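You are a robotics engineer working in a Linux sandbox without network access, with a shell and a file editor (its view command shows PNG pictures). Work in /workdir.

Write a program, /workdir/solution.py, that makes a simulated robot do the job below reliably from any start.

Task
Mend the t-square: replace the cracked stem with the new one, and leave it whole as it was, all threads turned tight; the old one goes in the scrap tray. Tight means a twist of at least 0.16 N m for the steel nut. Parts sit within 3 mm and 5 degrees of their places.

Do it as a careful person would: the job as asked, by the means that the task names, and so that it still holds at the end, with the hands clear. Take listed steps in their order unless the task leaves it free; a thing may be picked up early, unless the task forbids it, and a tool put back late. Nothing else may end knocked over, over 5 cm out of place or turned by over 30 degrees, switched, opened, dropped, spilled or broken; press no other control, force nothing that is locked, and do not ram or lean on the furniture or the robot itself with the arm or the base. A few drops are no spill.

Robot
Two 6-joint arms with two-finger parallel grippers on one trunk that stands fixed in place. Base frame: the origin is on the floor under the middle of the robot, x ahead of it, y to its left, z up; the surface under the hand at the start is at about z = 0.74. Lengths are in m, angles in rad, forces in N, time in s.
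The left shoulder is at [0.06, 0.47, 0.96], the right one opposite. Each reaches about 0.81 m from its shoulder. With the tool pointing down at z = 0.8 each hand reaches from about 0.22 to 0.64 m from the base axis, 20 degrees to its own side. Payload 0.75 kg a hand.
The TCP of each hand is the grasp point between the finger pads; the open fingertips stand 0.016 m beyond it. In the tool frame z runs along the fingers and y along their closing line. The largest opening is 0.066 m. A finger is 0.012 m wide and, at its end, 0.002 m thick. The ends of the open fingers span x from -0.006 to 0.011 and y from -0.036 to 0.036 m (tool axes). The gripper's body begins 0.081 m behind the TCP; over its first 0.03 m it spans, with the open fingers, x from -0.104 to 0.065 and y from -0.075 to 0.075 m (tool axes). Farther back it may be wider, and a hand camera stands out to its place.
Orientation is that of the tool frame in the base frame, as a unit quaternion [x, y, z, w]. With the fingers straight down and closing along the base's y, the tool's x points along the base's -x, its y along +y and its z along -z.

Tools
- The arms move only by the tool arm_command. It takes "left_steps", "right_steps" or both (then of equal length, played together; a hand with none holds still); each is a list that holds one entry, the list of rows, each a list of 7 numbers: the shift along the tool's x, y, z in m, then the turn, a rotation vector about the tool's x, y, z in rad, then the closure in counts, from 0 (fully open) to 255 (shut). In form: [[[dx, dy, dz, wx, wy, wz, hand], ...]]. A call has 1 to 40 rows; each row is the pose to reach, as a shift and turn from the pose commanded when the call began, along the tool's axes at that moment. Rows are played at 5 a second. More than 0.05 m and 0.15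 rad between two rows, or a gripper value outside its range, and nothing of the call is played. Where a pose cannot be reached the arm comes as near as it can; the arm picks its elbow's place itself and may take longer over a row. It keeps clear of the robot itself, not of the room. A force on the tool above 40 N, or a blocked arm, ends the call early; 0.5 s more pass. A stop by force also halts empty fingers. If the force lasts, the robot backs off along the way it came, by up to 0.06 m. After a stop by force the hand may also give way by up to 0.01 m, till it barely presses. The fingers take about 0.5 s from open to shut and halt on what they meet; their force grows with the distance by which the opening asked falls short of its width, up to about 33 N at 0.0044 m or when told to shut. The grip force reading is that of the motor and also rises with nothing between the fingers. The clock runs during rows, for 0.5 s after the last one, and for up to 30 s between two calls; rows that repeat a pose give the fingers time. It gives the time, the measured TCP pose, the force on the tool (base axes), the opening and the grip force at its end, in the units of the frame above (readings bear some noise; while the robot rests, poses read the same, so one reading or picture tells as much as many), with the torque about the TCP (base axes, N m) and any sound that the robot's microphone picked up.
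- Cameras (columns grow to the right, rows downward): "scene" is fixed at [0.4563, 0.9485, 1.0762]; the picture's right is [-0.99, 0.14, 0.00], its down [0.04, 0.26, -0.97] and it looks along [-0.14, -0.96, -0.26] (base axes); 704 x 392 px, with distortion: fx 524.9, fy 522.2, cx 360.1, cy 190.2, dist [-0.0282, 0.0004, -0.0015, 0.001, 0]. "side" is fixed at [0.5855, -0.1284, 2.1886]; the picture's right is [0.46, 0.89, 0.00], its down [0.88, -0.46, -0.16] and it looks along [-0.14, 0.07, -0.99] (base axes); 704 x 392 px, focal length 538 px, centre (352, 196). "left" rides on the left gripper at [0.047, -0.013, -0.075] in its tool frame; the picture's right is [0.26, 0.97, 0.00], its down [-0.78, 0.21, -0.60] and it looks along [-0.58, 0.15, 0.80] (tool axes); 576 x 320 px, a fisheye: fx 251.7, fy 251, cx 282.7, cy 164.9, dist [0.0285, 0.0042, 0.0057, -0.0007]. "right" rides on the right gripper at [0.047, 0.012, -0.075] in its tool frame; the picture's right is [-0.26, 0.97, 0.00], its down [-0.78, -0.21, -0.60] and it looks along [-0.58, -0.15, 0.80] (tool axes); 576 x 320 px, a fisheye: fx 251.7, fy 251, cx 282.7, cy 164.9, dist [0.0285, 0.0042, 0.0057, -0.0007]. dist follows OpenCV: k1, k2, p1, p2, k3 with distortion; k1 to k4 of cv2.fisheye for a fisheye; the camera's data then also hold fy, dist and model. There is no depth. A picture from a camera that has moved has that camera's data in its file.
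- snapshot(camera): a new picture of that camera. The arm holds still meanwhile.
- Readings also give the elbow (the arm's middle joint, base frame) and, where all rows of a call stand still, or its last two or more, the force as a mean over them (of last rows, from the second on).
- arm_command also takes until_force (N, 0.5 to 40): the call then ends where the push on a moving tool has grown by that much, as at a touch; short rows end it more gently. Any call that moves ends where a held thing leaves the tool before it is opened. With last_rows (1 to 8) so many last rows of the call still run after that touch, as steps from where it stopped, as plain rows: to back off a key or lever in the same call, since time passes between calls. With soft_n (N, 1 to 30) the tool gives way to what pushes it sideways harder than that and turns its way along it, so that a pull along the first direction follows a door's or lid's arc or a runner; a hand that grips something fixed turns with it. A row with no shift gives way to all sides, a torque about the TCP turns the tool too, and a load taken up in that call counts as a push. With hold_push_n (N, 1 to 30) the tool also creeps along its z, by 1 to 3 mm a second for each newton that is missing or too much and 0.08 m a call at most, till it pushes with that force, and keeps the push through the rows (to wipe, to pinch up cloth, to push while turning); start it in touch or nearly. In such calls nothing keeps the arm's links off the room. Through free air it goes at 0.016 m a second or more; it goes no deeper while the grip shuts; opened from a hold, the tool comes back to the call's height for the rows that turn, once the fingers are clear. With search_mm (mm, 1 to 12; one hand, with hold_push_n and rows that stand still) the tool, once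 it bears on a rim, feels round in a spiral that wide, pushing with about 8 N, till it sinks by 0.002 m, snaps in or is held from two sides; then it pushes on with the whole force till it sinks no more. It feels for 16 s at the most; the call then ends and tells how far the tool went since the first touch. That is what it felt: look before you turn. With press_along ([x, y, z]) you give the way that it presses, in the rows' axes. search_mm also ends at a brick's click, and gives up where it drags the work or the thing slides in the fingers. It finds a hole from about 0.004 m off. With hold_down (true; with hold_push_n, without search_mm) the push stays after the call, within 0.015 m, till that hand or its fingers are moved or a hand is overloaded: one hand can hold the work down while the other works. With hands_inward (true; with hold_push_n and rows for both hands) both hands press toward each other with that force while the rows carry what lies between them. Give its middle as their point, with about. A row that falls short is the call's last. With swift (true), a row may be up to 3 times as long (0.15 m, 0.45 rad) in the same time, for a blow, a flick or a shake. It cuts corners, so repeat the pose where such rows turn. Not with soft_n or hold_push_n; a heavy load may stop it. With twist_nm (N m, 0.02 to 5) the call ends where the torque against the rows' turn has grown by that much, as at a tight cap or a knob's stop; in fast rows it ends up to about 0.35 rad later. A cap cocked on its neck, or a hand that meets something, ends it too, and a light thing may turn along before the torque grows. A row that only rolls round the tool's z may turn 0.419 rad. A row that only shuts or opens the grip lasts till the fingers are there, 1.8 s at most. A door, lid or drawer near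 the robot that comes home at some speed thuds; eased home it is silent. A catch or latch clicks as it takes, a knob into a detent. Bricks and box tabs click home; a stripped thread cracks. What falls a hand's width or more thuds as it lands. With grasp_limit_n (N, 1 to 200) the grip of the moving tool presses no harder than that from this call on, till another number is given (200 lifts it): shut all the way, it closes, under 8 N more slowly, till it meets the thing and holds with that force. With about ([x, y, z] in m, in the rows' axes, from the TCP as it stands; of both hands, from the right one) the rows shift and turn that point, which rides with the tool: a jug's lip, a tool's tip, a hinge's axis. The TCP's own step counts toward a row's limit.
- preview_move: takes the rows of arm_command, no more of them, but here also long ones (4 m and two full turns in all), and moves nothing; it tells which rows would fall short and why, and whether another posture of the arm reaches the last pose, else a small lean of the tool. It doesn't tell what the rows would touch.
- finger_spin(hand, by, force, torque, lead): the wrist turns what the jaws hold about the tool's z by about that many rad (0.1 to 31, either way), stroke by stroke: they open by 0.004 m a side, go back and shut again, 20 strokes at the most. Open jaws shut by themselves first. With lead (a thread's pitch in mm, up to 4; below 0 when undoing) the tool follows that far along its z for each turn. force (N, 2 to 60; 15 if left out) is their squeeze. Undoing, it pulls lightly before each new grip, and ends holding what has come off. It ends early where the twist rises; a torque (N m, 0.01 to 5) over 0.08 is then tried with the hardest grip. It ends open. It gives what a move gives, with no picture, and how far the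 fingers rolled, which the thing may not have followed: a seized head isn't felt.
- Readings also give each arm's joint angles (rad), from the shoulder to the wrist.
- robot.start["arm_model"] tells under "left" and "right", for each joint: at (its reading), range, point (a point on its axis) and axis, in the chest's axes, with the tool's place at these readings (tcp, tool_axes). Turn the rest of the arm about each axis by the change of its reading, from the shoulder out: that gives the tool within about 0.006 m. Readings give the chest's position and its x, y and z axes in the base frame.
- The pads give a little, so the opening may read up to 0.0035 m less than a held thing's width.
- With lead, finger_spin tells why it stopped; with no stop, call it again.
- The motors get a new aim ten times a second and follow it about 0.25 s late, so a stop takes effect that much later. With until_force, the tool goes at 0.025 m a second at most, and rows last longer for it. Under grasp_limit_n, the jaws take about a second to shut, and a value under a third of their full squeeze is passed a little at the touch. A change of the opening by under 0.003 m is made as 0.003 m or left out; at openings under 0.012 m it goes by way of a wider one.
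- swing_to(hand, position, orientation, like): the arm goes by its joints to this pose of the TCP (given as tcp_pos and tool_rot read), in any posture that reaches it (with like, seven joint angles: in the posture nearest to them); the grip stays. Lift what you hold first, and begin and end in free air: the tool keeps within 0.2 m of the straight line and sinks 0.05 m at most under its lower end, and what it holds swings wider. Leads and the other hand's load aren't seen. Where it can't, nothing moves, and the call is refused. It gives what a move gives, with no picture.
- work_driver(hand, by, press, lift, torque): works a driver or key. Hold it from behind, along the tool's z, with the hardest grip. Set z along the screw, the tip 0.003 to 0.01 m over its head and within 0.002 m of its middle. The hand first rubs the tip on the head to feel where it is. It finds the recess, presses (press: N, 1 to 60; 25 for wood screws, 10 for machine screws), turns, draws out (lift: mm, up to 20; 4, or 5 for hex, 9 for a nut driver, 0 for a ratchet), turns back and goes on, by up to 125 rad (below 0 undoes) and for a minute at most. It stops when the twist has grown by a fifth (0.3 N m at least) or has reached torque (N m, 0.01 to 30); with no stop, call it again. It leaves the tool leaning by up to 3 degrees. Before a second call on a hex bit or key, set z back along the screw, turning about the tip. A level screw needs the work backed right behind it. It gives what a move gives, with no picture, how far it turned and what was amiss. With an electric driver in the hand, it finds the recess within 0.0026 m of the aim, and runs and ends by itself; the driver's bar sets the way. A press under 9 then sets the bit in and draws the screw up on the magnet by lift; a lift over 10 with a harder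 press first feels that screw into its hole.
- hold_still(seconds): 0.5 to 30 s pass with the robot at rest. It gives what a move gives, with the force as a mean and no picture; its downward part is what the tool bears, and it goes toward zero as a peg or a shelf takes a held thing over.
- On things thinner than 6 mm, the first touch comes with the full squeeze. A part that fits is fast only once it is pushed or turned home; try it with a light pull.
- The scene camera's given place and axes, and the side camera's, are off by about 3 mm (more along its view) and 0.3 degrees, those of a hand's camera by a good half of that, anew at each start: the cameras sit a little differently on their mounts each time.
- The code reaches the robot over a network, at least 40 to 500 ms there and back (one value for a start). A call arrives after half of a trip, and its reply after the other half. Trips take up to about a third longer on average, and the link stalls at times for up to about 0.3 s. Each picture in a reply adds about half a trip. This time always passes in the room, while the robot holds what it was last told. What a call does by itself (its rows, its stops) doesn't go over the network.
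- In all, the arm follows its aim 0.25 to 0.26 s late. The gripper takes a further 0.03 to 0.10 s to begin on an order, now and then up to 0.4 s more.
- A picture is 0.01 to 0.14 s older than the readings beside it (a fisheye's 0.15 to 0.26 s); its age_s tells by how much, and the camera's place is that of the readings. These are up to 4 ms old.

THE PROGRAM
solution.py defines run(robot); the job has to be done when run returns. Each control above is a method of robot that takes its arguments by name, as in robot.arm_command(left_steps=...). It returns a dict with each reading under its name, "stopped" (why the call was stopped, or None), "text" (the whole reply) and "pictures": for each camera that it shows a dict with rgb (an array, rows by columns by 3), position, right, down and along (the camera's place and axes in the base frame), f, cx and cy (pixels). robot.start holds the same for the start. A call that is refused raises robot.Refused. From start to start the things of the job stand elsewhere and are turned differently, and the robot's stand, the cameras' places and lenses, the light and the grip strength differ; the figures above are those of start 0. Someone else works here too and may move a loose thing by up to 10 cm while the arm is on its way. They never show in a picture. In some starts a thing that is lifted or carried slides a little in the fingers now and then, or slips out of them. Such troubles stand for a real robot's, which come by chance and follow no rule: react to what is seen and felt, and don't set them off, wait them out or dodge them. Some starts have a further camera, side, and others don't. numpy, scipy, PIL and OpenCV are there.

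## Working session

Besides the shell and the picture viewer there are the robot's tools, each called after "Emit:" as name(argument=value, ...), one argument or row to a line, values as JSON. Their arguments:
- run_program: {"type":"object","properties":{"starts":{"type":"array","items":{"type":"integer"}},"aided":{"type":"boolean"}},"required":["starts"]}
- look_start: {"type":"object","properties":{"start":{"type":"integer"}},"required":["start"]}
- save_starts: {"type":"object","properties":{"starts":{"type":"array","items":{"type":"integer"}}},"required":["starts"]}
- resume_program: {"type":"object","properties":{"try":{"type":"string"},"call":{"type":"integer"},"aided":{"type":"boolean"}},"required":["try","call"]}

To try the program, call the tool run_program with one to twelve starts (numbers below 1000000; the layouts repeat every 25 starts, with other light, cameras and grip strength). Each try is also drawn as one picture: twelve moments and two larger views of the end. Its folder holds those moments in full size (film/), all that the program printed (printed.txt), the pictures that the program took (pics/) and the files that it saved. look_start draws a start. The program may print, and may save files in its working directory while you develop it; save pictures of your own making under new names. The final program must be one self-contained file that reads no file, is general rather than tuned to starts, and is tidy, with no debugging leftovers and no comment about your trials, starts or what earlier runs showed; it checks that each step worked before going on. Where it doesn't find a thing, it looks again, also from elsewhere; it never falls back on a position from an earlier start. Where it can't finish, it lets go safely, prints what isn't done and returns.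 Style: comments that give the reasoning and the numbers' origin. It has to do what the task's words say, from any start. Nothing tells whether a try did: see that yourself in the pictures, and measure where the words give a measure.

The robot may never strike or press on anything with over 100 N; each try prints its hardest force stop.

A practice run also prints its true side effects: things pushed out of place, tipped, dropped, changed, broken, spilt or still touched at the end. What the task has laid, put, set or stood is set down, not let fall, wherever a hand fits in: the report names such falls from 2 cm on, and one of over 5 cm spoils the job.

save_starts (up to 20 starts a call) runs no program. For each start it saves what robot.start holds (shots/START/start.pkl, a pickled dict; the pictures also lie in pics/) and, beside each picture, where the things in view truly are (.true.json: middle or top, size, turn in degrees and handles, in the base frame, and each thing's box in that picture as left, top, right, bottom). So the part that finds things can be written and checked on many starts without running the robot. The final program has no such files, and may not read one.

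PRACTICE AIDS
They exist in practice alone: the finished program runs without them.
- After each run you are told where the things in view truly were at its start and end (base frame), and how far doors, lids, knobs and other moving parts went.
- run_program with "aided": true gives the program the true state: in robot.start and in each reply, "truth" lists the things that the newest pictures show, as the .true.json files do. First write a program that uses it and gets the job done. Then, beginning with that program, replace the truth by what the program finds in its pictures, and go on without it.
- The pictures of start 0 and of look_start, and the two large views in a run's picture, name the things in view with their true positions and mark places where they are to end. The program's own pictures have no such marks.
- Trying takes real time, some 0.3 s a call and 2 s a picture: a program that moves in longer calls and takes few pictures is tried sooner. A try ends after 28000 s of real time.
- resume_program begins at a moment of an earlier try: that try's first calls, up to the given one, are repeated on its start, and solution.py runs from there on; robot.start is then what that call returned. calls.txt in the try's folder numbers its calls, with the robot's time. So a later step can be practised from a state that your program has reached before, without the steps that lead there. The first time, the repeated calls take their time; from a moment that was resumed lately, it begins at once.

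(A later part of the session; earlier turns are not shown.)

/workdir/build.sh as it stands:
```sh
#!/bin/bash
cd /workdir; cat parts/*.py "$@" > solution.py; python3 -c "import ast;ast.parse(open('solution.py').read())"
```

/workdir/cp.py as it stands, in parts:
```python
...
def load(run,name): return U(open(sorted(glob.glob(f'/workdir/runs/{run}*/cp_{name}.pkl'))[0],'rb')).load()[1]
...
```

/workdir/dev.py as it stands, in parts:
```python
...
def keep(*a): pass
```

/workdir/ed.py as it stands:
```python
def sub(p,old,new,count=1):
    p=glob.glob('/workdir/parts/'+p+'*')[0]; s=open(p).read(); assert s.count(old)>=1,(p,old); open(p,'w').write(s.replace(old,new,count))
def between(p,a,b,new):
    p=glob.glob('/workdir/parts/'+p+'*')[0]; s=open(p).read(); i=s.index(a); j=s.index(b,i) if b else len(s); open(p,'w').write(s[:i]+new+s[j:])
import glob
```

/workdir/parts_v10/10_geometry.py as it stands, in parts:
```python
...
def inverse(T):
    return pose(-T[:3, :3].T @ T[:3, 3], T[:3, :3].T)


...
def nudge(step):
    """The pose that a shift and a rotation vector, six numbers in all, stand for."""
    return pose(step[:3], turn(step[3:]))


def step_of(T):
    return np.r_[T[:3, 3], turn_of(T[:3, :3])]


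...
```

View /workdir/v/a.png

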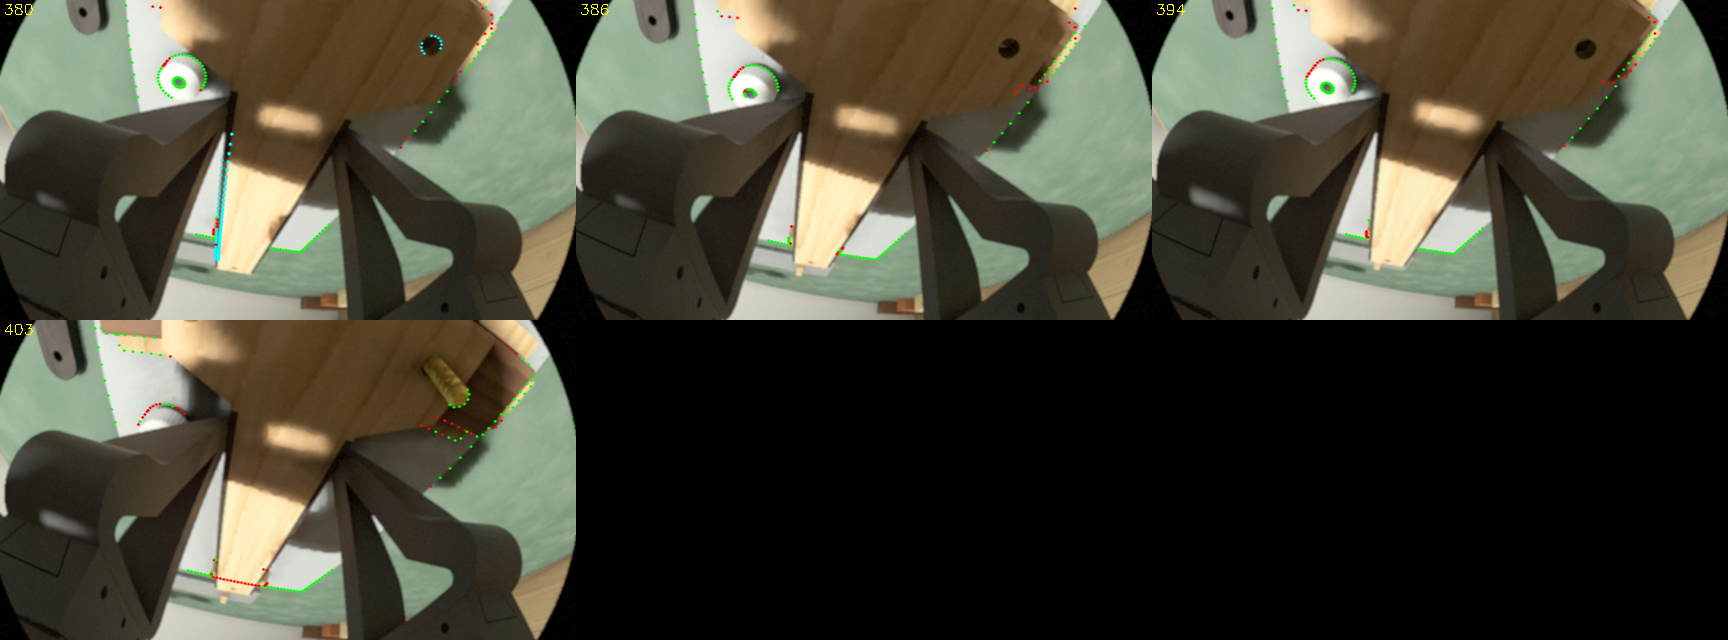

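```bash
cd /workdir; cat parts/30_fit.py
```

```text
# ---------------------------------------------------------------- fitting shapes to pictures

class Edges:
    """Edge points in camera axes, with their pixels, normals and the colour step to expect."""

    def __init__(self, view, points, tangents, contrast=None, any_hue=False):
        self.view, self.points, self.tangents = view, points, tangents
        self.contrast, self.any_hue = contrast, any_hue
        self.pixels = view.project(points)
        self.along = unit(view.project(points + 1e-5 * tangents) - self.pixels)
        self.normal = np.c_[-self.along[:, 1], self.along[:, 0]]

    def only(self, keep):
        contrast = None if self.contrast is None else self.contrast[keep]
        return Edges(self.view, self.points[keep], self.tangents[keep], contrast, self.any_hue)

    def jacobian(self):
        """Pixels that each point moves along its normal for a small step in camera axes."""
        moved = [self.view.project(self.points + 1e-6 * e) - self.pixels for e in np.eye(3)]
        shift = np.stack([(m * self.normal).sum(1) for m in moved], 1) / 1e-6
        return np.c_[shift, np.cross(self.points, shift)]

    def profiles(self, image, offsets):
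        """The picture across each edge, averaged over 3 pixels along it against the grain."""
        grid = self.pixels[:, None] + offsets[None, :, None] * self.normal[:, None]
        return sum(self.view.sample(image, grid + k * self.along[:, None]) for k in (-1, 0, 1)) / 3

    def answer(self, before, after):
        """How well steps in log colour (point x offset x channel) agree with the expected one, 0 to 1.

        Shadows change brightness but not hue, so hue counts three times as much. Where no
        step is given, any will do that stands out of the grain.
        """
        def stretched(c):
            grey = c.mean(-1, keepdims=True)
            return grey + (c - grey) * (0 if self.any_hue else 3)
        want, got = stretched(self.contrast)[:, None], stretched(after - before)
        size = np.linalg.norm(want, axis=-1)
        along = (want * got).sum(-1) / (size + 1e-9)
        stray = np.sqrt(np.maximum((got**2).sum(-1) - along**2, 0))
        grain = 0.02 + 4 * np.exp(-(before + after).mean(-1) / 2)  # about 4 grey levels
        strength = np.where(size > 0, along - 0.6 * stray, np.linalg.norm(after - before, axis=-1) - grain)
        return np.tanh(np.maximum(strength, 0) / (0.15 + 0.25 * size))

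    def table(self, reach):
        """Agreement at whole-pixel offsets from -reach to reach along each normal."""
        values = self.profiles(self.view.log, np.arange(-reach - 1, reach + 2.0))
        return self.answer(values[:, :-2], values[:, 2:])

    def locate(self, reach):
        """Offset and agreement of the best edge near each point, to a fraction of a pixel."""
        offsets = np.arange(-reach - 1, reach + 1.01, 0.5)
        values = self.profiles(self.view.rgb, offsets) + 6
        step = values[:, 4:] - values[:, :-4]
        agreement = self.answer(np.log(values[:, :-4]), np.log(values[:, 4:]))
        # The logarithm would pull the edge to its dark side, so the peak is taken on grey levels.
        step = step / values.mean(1, keepdims=True)
        slope = np.where(self.contrast.any(1)[:, None], (step * unit(self.contrast)[:, None]).sum(-1),
                         np.linalg.norm(step, axis=-1))
        peak = np.zeros(slope.shape, bool)
        peak[:, 1:-1] = (slope[:, 1:-1] >= slope[:, :-2]) & (slope[:, 1:-1] > slope[:, 2:])
        offsets = offsets[2:-2]
        merit = peak * agreement * np.exp(-0.5 * (offsets / reach) ** 2)
        rows, k = np.arange(len(slope)), np.clip(merit.argmax(1), 1, len(offsets) - 2)
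        a, b, c = slope[rows, k - 1], slope[rows, k], slope[rows, k + 1]
        fraction = np.clip((a - c) / (2 * (a - 2 * b + c) - 1e-9), -0.5, 0.5)
        return offsets[k] + 0.5 * fraction, (peak * agreement)[rows, k]


def visible_edges(view, shape, T, others=(), hidden=None):
    """The rim points of a shape that the camera sees and that part two different colours."""
    edges = Edges(view, apply(T, shape.points), shape.tangents @ T[:3, :3].T)
    keep = view.inside(edges.pixels) & (edges.points[:, 2] > 0.01)
    if hidden is not None:
        keep &= view.sample(hidden, edges.pixels[None])[0] == 0
    edges, owner = edges.only(keep), shape.owner[keep]
    distance = np.linalg.norm(edges.points, axis=1)
    colours, own, covered = [], False, False
    for offset in (-1.2, 1.2, -0.15, 0.15):
        rays = view.rays(edges.pixels + offset * edges.normal)
        depth, colour, which = shape.hit(T, rays)
        colour[np.isinf(depth)] = LOG_COLOUR["mat"]
        for other, place in others:
            other_depth, other_colour, _ = other.hit(place, rays)
            nearer = other_depth < depth
            depth[nearer], colour[nearer], which[nearer] = other_depth[nearer], other_colour[nearer], -1
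        colours.append(colour)
        if abs(offset) < 1:
            own, covered = own | (which == owner), covered | (which != owner) & (depth < distance - MM)
    edges.contrast = colours[1] - colours[0]
    close = colours[3] - colours[2]
    # The fold between two faces of one material may be lit either way, so it is left out.
    keep = own & ~covered & close.any(1) & (np.abs(np.abs(close) + SIDE_SHADE).max(1) > 0.001)
    # Glossy parts mirror the room and holes show what lies below: either may be the lighter side.
    shiny = np.array([prism.material in ("steel", "collar", "strip", "hole") for prism in shape.prisms])[owner]
    edges.contrast[shiny] = 0
    keep &= shiny | (np.linalg.norm(close, axis=1) > 0.1) & ((unit(close) * unit(edges.contrast)).sum(1) > 0.8)
    keep &= np.abs((unit(edges.points) * edges.tangents).sum(1)) < 0.97
    return edges.only(keep)


class Fit:
    """A pose in camera axes with its covariance, and how well the picture bears it out."""

    def __init__(self, T, expected, covariance=None):
        self.T, self.expected, self.covariance = T, expected, covariance
        self.count = self.share = self.missing = self.support = 0
        self.endwise = self.weakest = self.evidence = self.merit = 0

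    def judge(self, edges, found):
        lit = edges.profiles(edges.view.rgb, np.array([-2.0, 2.0])).mean(2).max(1) > 25
        self.count, self.share, self.missing = int(found.sum()), found.mean(), (lit & ~found).mean()
        # In the hand's shadow an edge may drown in the grain; there a miss counts only a third.
        weight = np.where(found | lit, 1, 1 / 3)
        self.support = self.count / weight.sum()
        # Only ends and holes show a slide along a long thing: those that 2 mm move by a pixel.
        motion = np.abs(edges.jacobian() @ carry_over(self.T)[:, :2]) * 2 * MM
        ends = weight[:, None] * np.minimum(motion, 1)
        borne_out = (ends[found].sum(0) + 1) / (ends.sum(0) + 1.5)  # the place in its own x, and in y
        self.endwise, self.weakest = borne_out[0], borne_out.min()
        self.evidence = (weight + 2 * ends[:, 0]) @ np.where(found, 1, -0.5)
        self.edges, self.found, self.lit = edges, found, lit  # DEV
        return self


def search(edges, covariance):
    """The step within the prior that brings most points onto edges: a shrinking random search."""
    J, rng = edges.jacobian(), np.random.default_rng(0)
    root = np.linalg.cholesky(covariance + 1e-14 * np.eye(6))
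    motion = J @ root
    reach = int(np.clip(3 * np.percentile(np.linalg.norm(motion, axis=1), 80), 4, 70))
    table = edges.table(reach)
    rows = np.arange(len(J))
    samples = np.vstack([np.zeros(6), 1.2 * rng.standard_normal((6000, 6))])
    blur = reach / 9
    while True:
        width = 2 * int(blur) + 1
        wide = cv2.blur(maximum_filter1d(table, width, axis=1), (width, 1))
        wide = np.pad(wide - 0.8 * wide.mean(1, keepdims=True), ((0, 0), (1, 1)))
        index = np.clip(np.rint(samples @ motion.T).astype(int) + reach + 1, 0, 2 * reach + 2)
        score = wide[rows, index].mean(1) - 0.002 * (samples**2).sum(1)
        best = samples[np.argsort(-score)[:40]]
        if blur < 0.6:
            return root @ best[0]
        # Scatter anew around the best, by as much as moves the points about one blur width.
        local = np.linalg.inv(motion.T @ motion / len(J) / (0.6 * blur) ** 2 + 4 * np.eye(6))
        scatter = rng.standard_normal((2000, 6)) @ np.linalg.cholesky(local).T
        samples = np.vstack([best, np.repeat(best, 50, 0) + scatter])
        blur *= 0.7


def fit(edges_at, guess, covariance, least=12):
    """Fits a pose to a picture. `edges_at(T)` gives the edges to expect at a pose."""
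    edges, prior = edges_at(guess), np.linalg.inv(covariance + 1e-14 * np.eye(6))
    expected = len(edges.points)
    if expected < least:
        return Fit(guess, expected)
    T = nudge(search(edges.only(slice(None, None, 1 + expected // 400)), covariance)) @ guess
    for reach in (4, 3, 2, 2):
        edges = edges_at(T)
        if len(edges.points) < least:
            return Fit(T, expected)
        offset, agreement = edges.locate(reach)
        J, step, error = edges.jacobian(), np.zeros(6), step_of(T @ inverse(guess))
        for _ in range(5):
            miss = offset - J @ step
            # Neighbouring points err together, so each counts as good to a whole pixel only.
            weight = agreement**2 / (1 + (miss / (0.3 * reach)) ** 2) ** 2
            information = J.T @ (weight[:, None] * J)
            step = np.linalg.solve(information + prior, J.T @ (weight * offset) - prior @ error)
        T = nudge(step) @ T
    found = (agreement > 0.3) & (np.abs(offset - J @ step) < 1.0)
    return Fit(T, expected, np.linalg.inv(information + prior)).judge(edges, found)


def fit_long(edges_at, guess, covariance):
    """Long edges fit however far a thing is slid along its x, so if its ends do not, it is slid."""
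    first = fit(edges_at, guess, covariance)
    if first.support < 0.4 or first.endwise > 0.6:
        return first
    along = carry_over(first.T)[:, 0] * 4 * MM
    fits = [fit(edges_at, T @ pose((way * MM, 0, 0)), covariance + np.outer(along, along))
            for T, way in zip([guess, first.T] * 4, (-30, -20, -10, 0, 0, 10, 20, 30))]
    best = max(fits, key=lambda found: found.evidence)
    # Eight more tries have more chances to fit by luck, so the best has to be clearly better.
    better = best.evidence > first.evidence + 15 + 0.1 * first.expected
    return best if better and best.endwise > 0.5 and best.support > 0.6 else first


def finger_points(points, side, opening):
    return (np.array(points, float) * MM + [0, opening / 2, 0]) * [1, side, 1]


def finger_edges(view, tool, opening):
    """The fingers' outline: dark inside, lighter outside, whatever lies behind it."""
    points, tangents, within = [], [], []
    for side in (1, -1):
        for a, b, inner, count in FINGER_LINES:
            a, b, inner = finger_points([a, b, inner], side, opening)
            points += list(np.linspace(a, b, count))
            tangents += [unit(b - a)] * count
            within += [inner] * count
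    edges = Edges(view, apply(tool, points), np.array(tangents) @ tool[:3, :3].T, any_hue=True)
    outward = np.sign(((edges.pixels - view.project(apply(tool, within))) * edges.normal).sum(1))
    edges.contrast = outward[:, None] * np.ones(3)
    return edges.only(view.inside(edges.pixels, 8))


def finger_mask(view, tool, opening):
    mask = np.zeros((view.height, view.width), np.uint8)
    for side in (1, -1):
        for hull in FINGER_HULLS:
            corners = apply(tool, finger_points(hull, side, opening))
            # Straight edges bend in a fisheye, so points between the corners are added.
            cloud = np.vstack([(1 - t) * corners[:, None] + t * corners for t in (0, 0.25, 0.5)])
            outline = cv2.convexHull(view.project(cloud.reshape(-1, 3)).astype(np.int32))
            cv2.fillConvexPoly(mask, outline, 1)
    return cv2.dilate(mask, np.ones((9, 9), np.uint8)).astype(np.float32)


class Group(Shape):
    """Several shapes that lie together, each at its own pose."""

    def __init__(self, members):
        self.prisms, self.planes, points, tangents, owner = [], [], [], [], []
        for shape, T in members:
            owner.append(shape.owner + len(self.prisms))
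            self.prisms += shape.prisms
            for normal, offset in shape.planes:
                normal = normal @ T[:3, :3].T
                self.planes.append((normal, offset + normal @ T[:3, 3]))
            points.append(apply(T, shape.points))
            tangents.append(shape.tangents @ T[:3, :3].T)
        self.points, self.tangents = np.vstack(points), np.vstack(tangents)
        self.owner = np.concatenate(owner)
```

```bash
cd /workdir; python3 - <<'EOF'
from dev import *
K=pickle.load(open('runs/042_start211/keep.pkl','rb'))
for k in K:
    if k[1]=='new stem' and 330<k[0]<400:
        R=k[6][:3,:3]; print(k[0],'%.1e'%np.abs(R.T@R-np.eye(3)).max(),end='; ')
EOF
echo; sed -n 1,75p parts/10_geometry.py; grep -n "inverse(T)" parts/*.py | grep -v "# DEV" | cut -c1-170
```

```text
332 2.7e-12; 334 8.2e-12; 336 2.4e-11; 340 7.3e-11; 342 2.2e-10; 344 6.5e-10; 346 2.0e-09; 350 5.9e-09; 352 1.8e-08; 354 5.3e-08; 356 1.6e-07; 360 4.7e-07; 362 1.4e-06; 364 4.2e-06; 366 1.3e-05; 370 3.8e-05; 372 1.1e-04; 374 3.4e-04; 376 1.0e-03; 380 3.0e-03; 382 9.1e-03; 384 2.7e-02; 386 8.5e-02; 388 8.5e-02; 392 8.5e-02; 394 8.5e-02; 396 8.5e-02; 399 8.5e-02; 
"""Mends the t-square: nuts and clamp strip off, cracked stem to the scrap tray, new stem on, all back.

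The arms read some degrees off, and the holes leave 0.3 mm around the studs. So everything goes by
the hand cameras: models of the things are fitted to the edges in their pictures, and a filter keeps
the things' places and the joints' errors up to date. The left hand does the work at the jig; the
right one fetches the new stem. A step that fails raises a Setback, after which whatever has slipped
or been moved is looked for and the step is tried again.
"""
from contextlib import suppress
from functools import cached_property
from itertools import islice, product

import cv2
import numpy as np
from scipy.ndimage import maximum_filter1d
from scipy.spatial.transform import Rotation

MM = 1e-3
DEG = np.pi / 180
UP = np.array([0.0, 0.0, 1.0])


# ---------------------------------------------------------------- poses (4 x 4 matrices)

def turn(vector):
    return Rotation.from_rotvec(vector).as_matrix()


def turn_of(matrix):
    return Rotation.from_matrix(matrix).as_rotvec()


def pose(position=(0, 0, 0), rotation=None):
    T = np.eye(4)
    T[:3, 3] = position
    if rotation is not None:
        T[:3, :3] = rotation
    return T


def flat_pose(x, y, z, yaw=0.0):
    return pose((x, y, z), turn(UP * yaw))


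def about(point, rotation):
    return pose(point - rotation @ point, rotation)


def inverse(T):
    return pose(-T[:3, :3].T @ T[:3, 3], T[:3, :3].T)


def apply(T, points):
    return np.asarray(points, float) @ T[:3, :3].T + T[:3, 3]


def nudge(step):
    """The pose that a shift and a rotation vector, six numbers in all, stand for."""
    return pose(step[:3], turn(step[3:]))


def step_of(T):
    return np.r_[T[:3, 3], turn_of(T[:3, :3])]


def carry_over(T):
    """6 x 6 matrix that rewrites a small step in T's own axes as a step in the outer axes."""
    R, p = T[:3, :3], T[:3, 3]
    return np.block([[R, np.cross(p, R.T).T], [np.zeros((3, 3)), R]])


def spread(shift, angle):
    """Covariance of a step from standard deviations, one or three for each half."""
    return np.diag(np.r_[np.broadcast_to(shift, 3), np.broadcast_to(angle, 3)] ** 2)

parts/10_geometry.py:49:def inverse(T):
parts/20_models.py:70:        eye, rays = inverse(T)[:3, 3], rays @ T[:3, :3]
parts/60_eyes.py:185:            part.place = part.place @ inverse(T) @ found.T
```

```bash
cd /workdir; python3 - <<'EOF'
from ed import *
sub('60','part.place = part.place @ inverse(T) @ found.T','part.place = part.place @ nudge(step_of(inverse(T) @ found.T))  # rebuilt, or rounding errors grow')
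EOF
for s in 204 208; do echo == $s; grep -n -B7 -A3 "SETBACK" runs/042_start$s/notes.txt | sed 's/array//g' | cut -c1-175 | head -64; done
```

```text
== 204
318-[521] confirm first nut [-0.21 -0.16 -0.03]
319-[521] checkpoint s7
320-[524] look setting jig 0.76 e0.64 176/241  [-1.25  1.06 -0.23] [-0.39 -0.02  0.27] off [-0.96  0.32 -0.74  2.15  0.86 -2.23]
321-[524] see second nut 0.00 0.00 0.03 e0.04 0 [-0. -0. -0.] [ 0. -0.  0.]
322-[526] look setting jig 0.41 e0.44 15/40  [0. 0. 0.] [0. 0. 0.] off [-0.96  0.32 -0.74  2.15  0.86 -2.23]
323-[526] see second nut 0.05 0.02 0.00 e0.09 1 [ 0.01 -0.25  0.03] [ 0.  0. -0.]
324-[529] at second nut t=735.1 tcp [-0.5 -0.9 20.2] tilt [0.3 0.2] j6 0.04 w 0.038 F [0.9, -0.4, -1.4] Mz -0.03 g 0.1  
325:[530] SETBACK the second nut is not where it was
326-[535] look setting jig 0.81 e0.81 434/540  [ 0.03 -1.1   0.74] [ 0.    0.1  -0.08] off [-0.82  0.21 -0.7   2.08  1.03 -2.14]
327-[535] look scrap tray 0.78 e0.75 45/60  [2.93 3.05 0.1 ] [ 0.02  0.01 -0.41] off [-0.96  0.04 -0.44  2.08  0.95 -2.6 ]
328-[535] look spare stem board 0.00 e0.00 0/1  [0. 0. 0.] [0. 0. 0.] off [-0.96  0.04 -0.44  2.08  0.95 -2.6 ]
--
478-[841] checkpoint s8
479-[844] look setting jig 0.80 e0.81 339/440  [-0.19 -1.09 -0.75] [-0.15  0.12  0.35] off [-0.76  0.19 -0.6   2.05  1.08 -1.58]
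480-[846] look setting jig 0.77 e0.79 282/385  [-0.35 -0.26  0.49] [ 0.02  0.04 -0.13] off [-0.75  0.02 -0.38  2.    1.03 -1.72]
481-[851] look setting jig 0.78 e0.83 259/348  [-0.14 -0.15 -0.34] [-0.02  0.04 -0.06] off [-0.75  0.02 -0.3   1.99  1.   -1.88]
482-[851] slide [78.35 -8.03] -14.273694315193358 [0.8, -2.4, 0.5] [-0.2, 0.05, 0.01] []
483-[853] look setting jig 0.75 e0.74 242/371  [0.16 5.84 0.14] [ 0.12  0.05 -2.84] off [-0.71  0.14 -0.56  1.88  1.07 -2.01]
484-[853] slide [22.57 -1.1 ] -4.237858338038674 [-15.2, 10.3, 5.5] [-0.07, 0.02, 0.39] []
485:[853] SETBACK the left arm cannot reach [0.49 0.05 0.77]
486-[858] look setting jig 0.76 e0.76 299/397  [ 0.36  0.13 -0.07] [ 0.04 -0.01 -0.06] off [-0.68  0.23 -0.73  1.86  1.11 -2.  ]
487-[860] look setting jig 0.75 e0.78 267/374  [-0.61 -0.25 -0.01] [-0.11  0.02  0.1 ] off [-0.73  0.19 -0.65  1.91  1.17 -1.93]
488-[866] look setting jig 0.75 e0.80 245/346  [ 0.21 -0.06  0.08] [-0.03  0.02 -0.03] off [-0.71  0.26 -0.81  1.91  1.3  -1.92]
489-[866] slide [22.92 -0.29] -4.237858338038674 [2.0, -4.0, 3.4] [0.56, 0.04, 0.09] []
490-[868] look setting jig 0.72 e0.76 237/364  [-0.07  1.01  0.2 ] [ 0.04 -0.   -0.57] off [-0.7   0.2  -0.73  1.89  1.24 -1.92]
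491-[868] slide [13.53  2.17] -2.4237812729664596 [-14.9, 11.3, 7.5] [-0.04, 0.04, 0.41] []
492-[870] look setting jig 0.75 e0.78 257/363  [-0.04 -0.06  0.19] [ 0.   -0.05 -0.52] off [-0.71  0.15 -0.66  1.93  1.2  -1.98]
493-[870] slide [6.99 3.85] -1.1492419354847117 [-20.7, 15.2, 10.5] [0.14, 0.05, 0.47] []
494:[870] SETBACK the left arm cannot reach [0.48 0.06 0.77]
495-[875] look setting jig 0.79 e0.81 304/389  [-0.12  0.19 -0.05] [-0.01 -0.05 -0.02] off [-0.75  0.18 -0.72  1.98  1.22 -2.01]
496-[877] look setting jig 0.75 e0.79 279/403  [-0.29 -0.23  0.19] [-0.01  0.12 -0.06] off [-0.73  0.12 -0.63  1.88  1.26 -2.03]
497-[882] look setting jig 0.74 e0.79 245/346  [ 0.26 -0.01 -0.4 ] [-0.   -0.01 -0.03] off [-0.71  0.21 -0.73  1.89  1.27 -2.06]
== 208
140-[226] see clamp strip 0.95 0.93 0.04 e0.94 89 [0.07 0.51 0.3 ] [ 0.75  0.02 -0.41]
141-[228] look scrap tray 0.68 e0.81 60/94  [ 1.23  1.92 -0.02] [ 0.06 -0.06  0.87] off [ 1.4   0.29 -0.42 -3.71 -1.29 -1.7 ]
142-[228] look setting jig 0.65 e0.62 114/182  [-0.86  0.34  0.09] [-0.1   0.3  -0.06] off [ 1.36  0.32 -0.49 -3.8  -0.95 -1.68]
143-[230] look setting jig 0.63 e0.78 53/87  [-0.03  0.44 -0.72] [-0.07  0.11  0.08] off [ 1.31  0.53 -0.72 -3.8  -0.8  -1.66]
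144-[230] see clamp strip 0.92 0.82 0.02 e0.91 79 [-0.02  0.03  0.26] [-0.47  0.04  0.11]
145-[231] set down t=414.8 tcp [-0.   2.5 18.4] tilt [-0.3 -1. ] j6 1.07 w 0.0229 F [-1.3, 1.0, 2.5] Mz 0.03 g 25.4  
146-[234] look setting jig 0.31 e0.36 18/57  [0. 0. 0.] [0. 0. 0.] off [ 1.31  0.53 -0.72 -3.8  -0.8  -1.66]
147:[234] SETBACK the setting jig is not where it was
148-[238] spot setting jig [0.51 0.19] -64 0.90 0.84 421 717
149-[238] spot setting jig [ 0.62 -0.06] 112 0.57 0.35 254 166
150-[238] spot setting jig [ 0.64 -0.12] 112 0.63 0.16 171 88
--
218-[323] see new stem 0.94 0.94 0.06 e0.71 267 [ 0.29 -0.05 -0.23] [-0.08 -0.38  0.02]
219-[323]    over studs [  0.12  -0.82 -22.75] [ 0.11 -0.05 -0.16] [-2.7, 2.5, 5.1]
220-[326] look setting jig 0.86 e0.79 157/185  [-0.67  0.2   0.31] [ 0.01 -0.02 -0.02] off [ 1.19  0.51 -1.07 -3.27 -0.46 -1.79]
221-[326] see new stem 0.94 0.93 0.05 e0.80 278 [-0.27 -0.63  0.07] [ 0.49 -0.1  -0.13]
222-[326] confirm new stem [-0.27 -0.63  0.07]
223-[326] checkpoint s5
224-[329] look setting jig 0.23 e0.19 11/61  [0. 0. 0.] [0. 0. 0.] off [ 1.19  0.51 -1.07 -3.27 -0.46 -1.79]
225:[329] SETBACK the setting jig is not where it was
226-[333] spot setting jig [0.51 0.18] -64 0.86 0.79 401 654
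227-[333] spot setting jig [ 0.62 -0.06] 112 0.59 0.29 290 166
228-[333] spot setting jig [ 0.64 -0.12] 112 0.71 0.20 216 148
```

```bash
cd /workdir; python3 dry.py 0 25 2>&1 | cut -c1-150; cp -r parts parts_v11; ./build.sh harness.py
```

```text
0 calls 376 q5 0.39 step 0.19 l50/8 r260/8 r260/8    ok 6s
1 calls 375 q5 0.39 step 0.21 l50/8 r250/20 r250/20    ok 6s
2 calls 372 q5 0.41 step 0.20 l50/8 r250/20 r250/20    ok 6s
3 calls 370 q5 0.35 step 0.23 l50/8 r250/20 r250/20    ok 5s
4 calls 394 q5 0.38 step 0.23 l50/8 r260/8 r260/8   slid ok 11s
5 calls 373 q5 0.42 step 0.18 l50/8 r250/20 r250/20    ok 6s
6 calls 390 q5 0.34 step 0.21 l50/8 r250/20 r250/20   slid ok 6s
7 calls 374 q5 0.32 step 0.27 l50/8 r250/14 r250/14    ok 6s
8 calls 375 q5 0.30 step 0.22 l50/8 r250/20 r250/20    ok 6s
9 calls 367 q5 0.40 step 0.20 l50/8 r250/20 r250/20    ok 6s
10 calls 375 q5 0.35 step 0.22 l50/8 r260/8 r260/8    ok 6s
11 calls 371 q5 0.40 step 0.31 l50/8 r260/8 r260/8    ok 6s
12 calls 374 q5 0.39 step 0.22 l50/8 r250/20 r250/20    ok 6s
13 calls 372 q5 0.33 step 0.20 l50/8 r250/14 r250/14    ok 6s
14 calls 372 q5 0.37 step 0.25 l50/8 r250/20 r250/20    ok 5s
15 calls 374 q5 0.33 step 0.25 l50/8 r250/20 r250/20    ok 6s
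16 calls 372 q5 0.33 step 0.17 l50/8 r250/14 r250/14    ok 6s
17 calls 371 q5 0.32 step 0.27 l50/8 r250/14 r250/14    ok 5s
18 calls 372 q5 0.33 step 0.17 l50/8 r250/14 r250/14    ok 6s
19 calls 376 q5 0.42 step 0.24 l50/8 r250/20 r250/20    ok 5s
20 calls 374 q5 0.38 step 0.26 l50/8 r260/8 r260/8    ok 6s
21 calls 374 q5 0.32 step 0.23 l50/8 r250/14 r250/14    ok 6s
22 calls 374 q5 0.35 step 0.18 l50/8 r260/8 r260/8    ok 5s
23 calls 367 q5 0.41 step 0.18 l50/8 r260/8 r260/8    ok 5s
24 calls 393 q5 0.32 step 0.21 l50/8 r260/8 r260/8   slid ok 10s
```

Emit:
run_program(
  starts=[212,213,214,215,216,217,218,219,220,221,222,223],
)

```text
start 212: the program ran to its end; ended at 931 s after 589 calls; force stops 0; side effects: none; picture: runs/044_start212/film.png
truly, at the start (base frame, m): setting jig middle [0.551, 0.051, 0.754], turned -74.0 degrees; walnut square head middle [0.513, 0.186, 0.772], turned -74.0 degrees; new stem middle [0.444, -0.26, 0.762], turned 168.0 degrees; clamp strip middle [0.513, 0.186, 0.777], turned -74.0 degrees; steel nut middle [0.482, 0.177, 0.787], turned -74.0 degrees; steel nut middle [0.543, 0.195, 0.787], turned -74.0 degrees; cracked stem middle [0.549, 0.057, 0.771], turned -74.0 degrees; scrap tray top [0.444, 0.343, 0.744], turned 2.0 degrees; spare stem board middle [0.444, -0.26, 0.75], turned 168.0 degrees; scrap tray middle [0.444, 0.343, 0.755], turned 2.0 degrees
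truly, at the end (base frame, m): setting jig middle [0.552, 0.051, 0.754], turned -74.0 degrees; walnut square head middle [0.514, 0.186, 0.772], turned -75.0 degrees; new stem middle [0.55, 0.056, 0.771], turned -74.0 degrees; clamp strip middle [0.514, 0.185, 0.777], turned -75.0 degrees; steel nut middle [0.483, 0.177, 0.787], turned 123.0 degrees; steel nut middle [0.545, 0.194, 0.787], turned -39.0 degrees; cracked stem middle [0.449, 0.345, 0.746], turned 2.0 degrees; scrap tray top [0.445, 0.345, 0.744], turned 2.0 degrees; spare stem board middle [0.444, -0.26, 0.75], turned 168.0 degrees; scrap tray middle [0.445, 0.345, 0.755], turned 2.0 degrees
the t-square is mended

start 213: the program ran to its end; ended at 1516 s after 508 calls; force stops 0; side effects: none; picture: runs/044_start213/film.png
truly, at the start (base frame, m): setting jig middle [0.498, 0.002, 0.754], turned -82.0 degrees; walnut square head middle [0.479, 0.141, 0.772], turned -82.0 degrees; new stem middle [0.417, -0.282, 0.762], turned -179.0 degrees; clamp strip middle [0.479, 0.141, 0.777], turned -82.0 degrees; steel nut middle [0.447, 0.137, 0.787], turned -82.0 degrees; steel nut middle [0.511, 0.146, 0.787], turned -82.0 degrees; cracked stem middle [0.497, 0.008, 0.771], turned -82.0 degrees; scrap tray top [0.45, 0.324, 0.744], turned -11.0 degrees; spare stem board middle [0.417, -0.282, 0.75], turned -179.0 degrees; scrap tray middle [0.45, 0.324, 0.755], turned -11.0 degrees
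truly, at the end (base frame, m): setting jig middle [0.498, 0.002, 0.754], turned -82.0 degrees; walnut square head middle [0.48, 0.14, 0.772], turned -82.0 degrees; new stem middle [0.417, -0.282, 0.762], turned -179.0 degrees; clamp strip middle [0.353, 0.129, 0.744], turned 8.0 degrees; steel nut middle [0.432, 0.07, 0.76], turned -50.0 degrees; steel nut middle [0.426, 0.019, 0.76], turned -76.0 degrees; cracked stem middle [0.456, 0.323, 0.746], turned -11.0 degrees; scrap tray top [0.45, 0.324, 0.744], turned -11.0 degrees; spare stem board middle [0.417, -0.282, 0.75], turned -179.0 degrees; scrap tray middle [0.45, 0.324, 0.755], turned -11.0 degrees
setback: the cracked stem is not where it was
setback: the cracked stem is nowhere to be seen, or cannot be got at
setback: the cracked stem is nowhere to be seen, or cannot be got at
setback: the cracked stem is nowhere to be seen, or cannot be got at
setback: the cracked stem is nowhere to be seen, or cannot be got at
setback: the cracked stem is nowhere to be seen, or cannot be got at
setback: the cracked stem is nowhere to be seen, or cannot be got at
setback: the cracked stem is nowhere to be seen, or cannot be got at
not done: lay the cracked stem in the scrap tray; fit the new stem; fit the clamp strip; screw the first nut tight; screw the second nut tight

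start 214: the program ran to its end; ended at 852 s after 532 calls; force stops 0; side effects: none; picture: runs/044_start214/film.png
truly, at the start (base frame, m): setting jig middle [0.623, 0.06, 0.754], turned -55.0 degrees; walnut square head middle [0.543, 0.175, 0.772], turned -55.0 degrees; new stem middle [0.528, -0.242, 0.762], turned -176.0 degrees; clamp strip middle [0.543, 0.175, 0.777], turned -55.0 degrees; steel nut middle [0.517, 0.157, 0.787], turned -55.0 degrees; steel nut middle [0.569, 0.193, 0.787], turned -55.0 degrees; cracked stem middle [0.62, 0.065, 0.771], turned -55.0 degrees; scrap tray top [0.566, 0.371, 0.744], turned 8.0 degrees; scrap tray middle [0.566, 0.371, 0.755], turned 8.0 degrees; spare stem board middle [0.528, -0.242, 0.75], turned -176.0 degrees
truly, at the end (base frame, m): setting jig middle [0.624, 0.06, 0.754], turned -55.0 degrees; walnut square head middle [0.544, 0.175, 0.772], turned -55.0 degrees; new stem middle [0.62, 0.064, 0.771], turned -55.0 degrees; clamp strip middle [0.544, 0.175, 0.777], turned -56.0 degrees; steel nut middle [0.518, 0.157, 0.787], turned -44.0 degrees; steel nut middle [0.571, 0.193, 0.787], turned -37.0 degrees; cracked stem middle [0.565, 0.368, 0.746], turned 7.0 degrees; scrap tray top [0.566, 0.371, 0.744], turned 8.0 degrees; spare stem board middle [0.528, -0.242, 0.75], turned -176.0 degrees; scrap tray middle [0.566, 0.371, 0.755], turned 8.0 degrees
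the t-square is mended

start 215: the program ran to its end; ended at 801 s after 527 calls; force stops 0; side effects: none; picture: runs/044_start215/film.png
truly, at the start (base frame, m): setting jig middle [0.426, 0.015, 0.754], turned -104.0 degrees; walnut square head middle [0.461, 0.151, 0.772], turned -104.0 degrees; new stem middle [0.468, -0.305, 0.762], turned 175.0 degrees; clamp strip middle [0.461, 0.151, 0.777], turned -104.0 degrees; steel nut middle [0.43, 0.159, 0.787], turned -104.0 degrees; steel nut middle [0.492, 0.143, 0.787], turned -104.0 degrees; cracked stem middle [0.428, 0.021, 0.771], turned -104.0 degrees; scrap tray top [0.448, 0.321, 0.744], turned 6.0 degrees; scrap tray middle [0.448, 0.321, 0.755], turned 6.0 degrees; spare stem board middle [0.468, -0.305, 0.75], turned 175.0 degrees
truly, at the end (base frame, m): setting jig middle [0.427, 0.015, 0.754], turned -105.0 degrees; walnut square head middle [0.462, 0.15, 0.772], turned -105.0 degrees; new stem middle [0.428, 0.021, 0.771], turned -105.0 degrees; clamp strip middle [0.462, 0.15, 0.777], turned -105.0 degrees; steel nut middle [0.431, 0.158, 0.787], turned -88.0 degrees; steel nut middle [0.493, 0.142, 0.787], turned -90.0 degrees; cracked stem middle [0.453, 0.322, 0.746], turned 6.0 degrees; scrap tray top [0.448, 0.321, 0.744], turned 6.0 degrees; spare stem board middle [0.468, -0.305, 0.75], turned 175.0 degrees; scrap tray middle [0.448, 0.321, 0.755], turned 6.0 degrees
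the t-square is mended

start 216: the program ran to its end; ended at 871 s after 558 calls; force stops 0; side effects: none; picture: runs/044_start216/film.png
truly, at the start (base frame, m): setting jig middle [0.422, -0.02, 0.754], turned -90.0 degrees; walnut square head middle [0.422, 0.12, 0.772], turned -90.0 degrees; new stem middle [0.527, -0.317, 0.762], turned -162.0 degrees; clamp strip middle [0.422, 0.12, 0.777], turned -90.0 degrees; steel nut middle [0.39, 0.12, 0.787], turned -90.0 degrees; steel nut middle [0.454, 0.12, 0.787], turned -90.0 degrees; cracked stem middle [0.422, -0.014, 0.771], turned -90.0 degrees; scrap tray top [0.501, 0.265, 0.744], turned 2.0 degrees; spare stem board middle [0.527, -0.317, 0.75], turned -162.0 degrees; scrap tray middle [0.501, 0.265, 0.755], turned 2.0 degrees
truly, at the end (base frame, m): setting jig middle [0.422, -0.02, 0.754], turned -90.0 degrees; walnut square head middle [0.423, 0.12, 0.772], turned -91.0 degrees; new stem middle [0.422, -0.015, 0.771], turned -91.0 degrees; clamp strip middle [0.424, 0.119, 0.777], turned -90.0 degrees; steel nut middle [0.391, 0.12, 0.787], turned -99.0 degrees; steel nut middle [0.455, 0.119, 0.787], turned -62.0 degrees; cracked stem middle [0.506, 0.26, 0.746], turned 4.0 degrees; scrap tray top [0.502, 0.261, 0.744], turned 3.0 degrees; scrap tray middle [0.502, 0.261, 0.755], turned 3.0 degrees; spare stem board middle [0.527, -0.317, 0.75], turned -162.0 degrees
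the t-square is mended

start 217: the program ran to its end; ended at 518 s after 288 calls; force stops 0; side effects: none; picture: runs/044_start217/film.png
truly, at the start (base frame, m): setting jig middle [0.504, 0.077, 0.754], turned -80.0 degrees; walnut square head middle [0.48, 0.215, 0.772], turned -80.0 degrees; new stem middle [0.484, -0.255, 0.762], turned -163.0 degrees; clamp strip middle [0.48, 0.215, 0.777], turned -80.0 degrees; steel nut middle [0.449, 0.209, 0.787], turned -80.0 degrees; steel nut middle [0.512, 0.22, 0.787], turned -80.0 degrees; cracked stem middle [0.503, 0.083, 0.771], turned -80.0 degrees; scrap tray top [0.451, 0.36, 0.744], turned 3.0 degrees; scrap tray middle [0.451, 0.36, 0.755], turned 3.0 degrees; spare stem board middle [0.484, -0.255, 0.75], turned -163.0 degrees
truly, at the end (base frame, m): setting jig middle [0.505, 0.077, 0.754], turned -80.0 degrees; walnut square head middle [0.481, 0.214, 0.772], turned -80.0 degrees; new stem middle [0.484, -0.255, 0.762], turned -163.0 degrees; clamp strip middle [0.407, 0.255, 0.744], turned -79.0 degrees; steel nut middle [0.434, 0.142, 0.76], turned -50.0 degrees; steel nut middle [0.446, 0.093, 0.76], turned -49.0 degrees; cracked stem middle [0.504, 0.082, 0.771], turned -80.0 degrees; scrap tray top [0.451, 0.391, 0.744], turned 3.0 degrees; scrap tray middle [0.451, 0.391, 0.755], turned 3.0 degrees; spare stem board middle [0.484, -0.255, 0.75], turned -163.0 degrees
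setback: the left arm did not get there (stopped in row 6 (left hand): the held thing left the tool; the commanded pose is now the measured one)
setback: the left hand cannot get at the clamp strip
setback: the left hand cannot get at the clamp strip
setback: the left hand cannot get at the clamp strip
setback: the left hand cannot get at the clamp strip
setback: the clamp strip is nowhere to be seen, or cannot be got at
setback: the clamp strip is nowhere to be seen, or cannot be got at
setback: the clamp strip is nowhere to be seen, or cannot be got at
not done: take off the clamp strip; lay the cracked stem in the scrap tray; fit the new stem; fit the clamp strip; screw the first nut tight; screw the second nut tight

start 218: the program ran to its end; ended at 1001 s after 570 calls; force stops 0; side effects: none; picture: runs/044_start218/film.png
truly, at the start (base frame, m): setting jig middle [0.455, -0.051, 0.754], turned -77.0 degrees; walnut square head middle [0.424, 0.086, 0.772], turned -77.0 degrees; new stem middle [0.527, -0.359, 0.762], turned -177.0 degrees; clamp strip middle [0.424, 0.086, 0.777], turned -77.0 degrees; steel nut middle [0.393, 0.079, 0.787], turned -77.0 degrees; steel nut middle [0.456, 0.093, 0.787], turned -77.0 degrees; cracked stem middle [0.454, -0.045, 0.771], turned -77.0 degrees; scrap tray top [0.509, 0.285, 0.744], turned -8.0 degrees; scrap tray middle [0.509, 0.285, 0.755], turned -8.0 degrees; spare stem board middle [0.527, -0.359, 0.75], turned -177.0 degrees
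truly, at the end (base frame, m): setting jig middle [0.455, -0.052, 0.754], turned -77.0 degrees; walnut square head middle [0.425, 0.085, 0.772], turned -78.0 degrees; new stem middle [0.452, -0.046, 0.771], turned -78.0 degrees; clamp strip middle [0.425, 0.085, 0.777], turned -78.0 degrees; steel nut middle [0.394, 0.078, 0.787], turned -68.0 degrees; steel nut middle [0.456, 0.092, 0.787], turned -65.0 degrees; cracked stem middle [0.514, 0.285, 0.746], turned -8.0 degrees; scrap tray top [0.509, 0.285, 0.744], turned -8.0 degrees; scrap tray middle [0.509, 0.285, 0.755], turned -8.0 degrees; spare stem board middle [0.527, -0.359, 0.75], turned -177.0 degrees
the t-square is mended

start 219: the program ran to its end; ended at 960 s after 624 calls; force stops 0; side effects: none; picture: runs/044_start219/film.png
truly, at the start (base frame, m): setting jig middle [0.437, 0.035, 0.754], turned -93.0 degrees; walnut square head middle [0.445, 0.174, 0.772], turned -93.0 degrees; new stem middle [0.432, -0.262, 0.762], turned 166.0 degrees; clamp strip middle [0.445, 0.174, 0.777], turned -93.0 degrees; steel nut middle [0.413, 0.176, 0.787], turned -93.0 degrees; steel nut middle [0.477, 0.173, 0.787], turned -93.0 degrees; cracked stem middle [0.437, 0.041, 0.771], turned -93.0 degrees; scrap tray top [0.445, 0.312, 0.744], turned 0.0 degrees; spare stem board middle [0.432, -0.262, 0.75], turned 166.0 degrees; scrap tray middle [0.445, 0.312, 0.755], turned 0.0 degrees
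truly, at the end (base frame, m): setting jig middle [0.438, 0.034, 0.754], turned -93.0 degrees; walnut square head middle [0.446, 0.174, 0.772], turned -94.0 degrees; new stem middle [0.44, 0.04, 0.771], turned -93.0 degrees; clamp strip middle [0.447, 0.174, 0.777], turned -94.0 degrees; steel nut middle [0.414, 0.176, 0.787], turned -114.0 degrees; steel nut middle [0.478, 0.172, 0.787], turned -88.0 degrees; cracked stem middle [0.452, 0.312, 0.746], turned 0.0 degrees; scrap tray top [0.445, 0.313, 0.744], turned -1.0 degrees; spare stem board middle [0.432, -0.262, 0.75], turned 166.0 degrees; scrap tray middle [0.445, 0.313, 0.755], turned -1.0 degrees
setback: the left arm did not get there (stopped in row 8 (left hand): the held thing left the tool; the commanded pose is now the measured one)
setback: the left arm did not get there (stopped in row 1 (left hand): the held thing left the tool; the commanded pose is now the measured one)
the t-square is mended

start 220: the program ran to its end; ended at 1108 s after 703 calls; force stops 0; side effects: none; picture: runs/044_start220/film.png
truly, at the start (base frame, m): setting jig middle [0.509, -0.019, 0.754], turned -85.0 degrees; walnut square head middle [0.497, 0.12, 0.772], turned -85.0 degrees; new stem middle [0.452, -0.306, 0.762], turned -173.0 degrees; clamp strip middle [0.497, 0.12, 0.777], turned -85.0 degrees; steel nut middle [0.465, 0.118, 0.787], turned -85.0 degrees; steel nut middle [0.529, 0.123, 0.787], turned -85.0 degrees; cracked stem middle [0.508, -0.013, 0.771], turned -85.0 degrees; scrap tray top [0.472, 0.272, 0.744], turned -6.0 degrees; spare stem board middle [0.452, -0.306, 0.75], turned -173.0 degrees; scrap tray middle [0.472, 0.272, 0.755], turned -6.0 degrees
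truly, at the end (base frame, m): setting jig middle [0.509, -0.019, 0.754], turned -85.0 degrees; walnut square head middle [0.497, 0.12, 0.772], turned -85.0 degrees; new stem middle [0.509, -0.014, 0.771], turned -85.0 degrees; clamp strip middle [0.497, 0.12, 0.777], turned -85.0 degrees; steel nut middle [0.465, 0.118, 0.787], turned 124.0 degrees; steel nut middle [0.529, 0.123, 0.787], turned -95.0 degrees; cracked stem middle [0.479, 0.271, 0.746], turned -6.0 degrees; scrap tray top [0.472, 0.272, 0.744], turned -6.0 degrees; spare stem board middle [0.452, -0.306, 0.75], turned -173.0 degrees; scrap tray middle [0.472, 0.272, 0.755], turned -6.0 degrees
setback: the left arm did not get there (stopped in row 6 (left hand): the held thing left the tool; the commanded pose is now the measured one)
setback: the right arm did not get there (stopped in row 5 (right hand): the held thing left the tool; the commanded pose is now the measured one)
the t-square is mended

start 221: the program ran to its end; ended at 807 s after 522 calls; force stops 0; side effects: none; picture: runs/044_start221/film.png
truly, at the start (base frame, m): setting jig middle [0.408, -0.001, 0.754], turned -76.0 degrees; walnut square head middle [0.373, 0.134, 0.772], turned -76.0 degrees; new stem middle [0.475, -0.284, 0.762], turned -172.0 degrees; clamp strip middle [0.373, 0.134, 0.777], turned -76.0 degrees; steel nut middle [0.342, 0.127, 0.787], turned -76.0 degrees; steel nut middle [0.404, 0.142, 0.787], turned -76.0 degrees; cracked stem middle [0.406, 0.005, 0.771], turned -76.0 degrees; scrap tray top [0.475, 0.284, 0.744], turned 1.0 degrees; scrap tray middle [0.475, 0.284, 0.755], turned 1.0 degrees; spare stem board middle [0.475, -0.284, 0.75], turned -172.0 degrees
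truly, at the end (base frame, m): setting jig middle [0.409, -0.001, 0.754], turned -76.0 degrees; walnut square head middle [0.375, 0.134, 0.772], turned -76.0 degrees; new stem middle [0.408, 0.005, 0.771], turned -76.0 degrees; clamp strip middle [0.375, 0.135, 0.777], turned -76.0 degrees; steel nut middle [0.344, 0.127, 0.787], turned -95.0 degrees; steel nut middle [0.406, 0.142, 0.787], turned -66.0 degrees; cracked stem middle [0.482, 0.284, 0.746], turned 1.0 degrees; scrap tray top [0.475, 0.284, 0.744], turned 1.0 degrees; spare stem board middle [0.475, -0.284, 0.75], turned -172.0 degrees; scrap tray middle [0.475, 0.284, 0.755], turned 1.0 degrees
the t-square is mended

start 222: the program ran to its end; ended at 1632 s after 722 calls; force stops 0; side effects: none; picture: runs/044_start222/film.png
truly, at the start (base frame, m): setting jig middle [0.401, -0.045, 0.754], turned -86.0 degrees; walnut square head middle [0.39, 0.094, 0.772], turned -86.0 degrees; new stem middle [0.435, -0.339, 0.762], turned -179.0 degrees; clamp strip middle [0.39, 0.094, 0.777], turned -86.0 degrees; steel nut middle [0.358, 0.092, 0.787], turned -86.0 degrees; steel nut middle [0.422, 0.097, 0.787], turned -86.0 degrees; cracked stem middle [0.401, -0.039, 0.771], turned -86.0 degrees; scrap tray top [0.475, 0.252, 0.744], turned 4.0 degrees; scrap tray middle [0.475, 0.252, 0.755], turned 4.0 degrees; spare stem board middle [0.435, -0.339, 0.75], turned -179.0 degrees
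truly, at the end (base frame, m): setting jig middle [0.402, -0.046, 0.754], turned -86.0 degrees; walnut square head middle [0.393, 0.094, 0.772], turned -86.0 degrees; new stem middle [0.402, -0.04, 0.771], turned -86.0 degrees; clamp strip middle [0.393, 0.094, 0.777], turned -86.0 degrees; steel nut middle [0.361, 0.092, 0.787], turned -75.0 degrees; steel nut middle [0.425, 0.096, 0.787], turned -116.0 degrees; cracked stem middle [0.484, 0.252, 0.746], turned 5.0 degrees; scrap tray top [0.475, 0.252, 0.744], turned 4.0 degrees; spare stem board middle [0.435, -0.339, 0.75], turned -179.0 degrees; scrap tray middle [0.475, 0.252, 0.755], turned 4.0 degrees
setback: the left arm did not get there (stopped in row 6 (left hand): the held thing left the tool; the commanded pose is now the measured one)
setback: the left arm did not get there (out of reach)
setback: the left arm did not get there (out of reach)
setback: the clamp strip is not where it was
setback: the left hand cannot get at the second nut
setback: the left hand cannot get at the second nut
setback: the left hand cannot get at the second nut
the t-square is mended

start 223: the program ran to its end; ended at 870 s after 607 calls; force stops 0; side effects: none; picture: runs/044_start223/film.png
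truly, at the start (base frame, m): setting jig middle [0.433, -0.062, 0.754], turned -87.0 degrees; walnut square head middle [0.426, 0.078, 0.772], turned -87.0 degrees; new stem middle [0.486, -0.36, 0.762], turned 179.0 degrees; clamp strip middle [0.426, 0.078, 0.777], turned -87.0 degrees; steel nut middle [0.394, 0.077, 0.787], turned -87.0 degrees; steel nut middle [0.458, 0.08, 0.787], turned -87.0 degrees; cracked stem middle [0.433, -0.056, 0.771], turned -87.0 degrees; scrap tray top [0.502, 0.263, 0.744], turned 3.0 degrees; scrap tray middle [0.502, 0.263, 0.755], turned 3.0 degrees; spare stem board middle [0.486, -0.36, 0.75], turned 179.0 degrees
truly, at the end (base frame, m): setting jig middle [0.434, -0.062, 0.754], turned -87.0 degrees; walnut square head middle [0.427, 0.078, 0.772], turned -88.0 degrees; new stem middle [0.433, -0.056, 0.771], turned -87.0 degrees; clamp strip middle [0.428, 0.077, 0.777], turned -88.0 degrees; steel nut middle [0.395, 0.076, 0.787], turned 133.0 degrees; steel nut middle [0.459, 0.079, 0.787], turned -92.0 degrees; cracked stem middle [0.505, 0.262, 0.746], turned 3.0 degrees; scrap tray top [0.502, 0.263, 0.744], turned 3.0 degrees; spare stem board middle [0.486, -0.36, 0.75], turned 179.0 degrees; scrap tray middle [0.502, 0.263, 0.755], turned 3.0 degrees
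the t-square is mended
```

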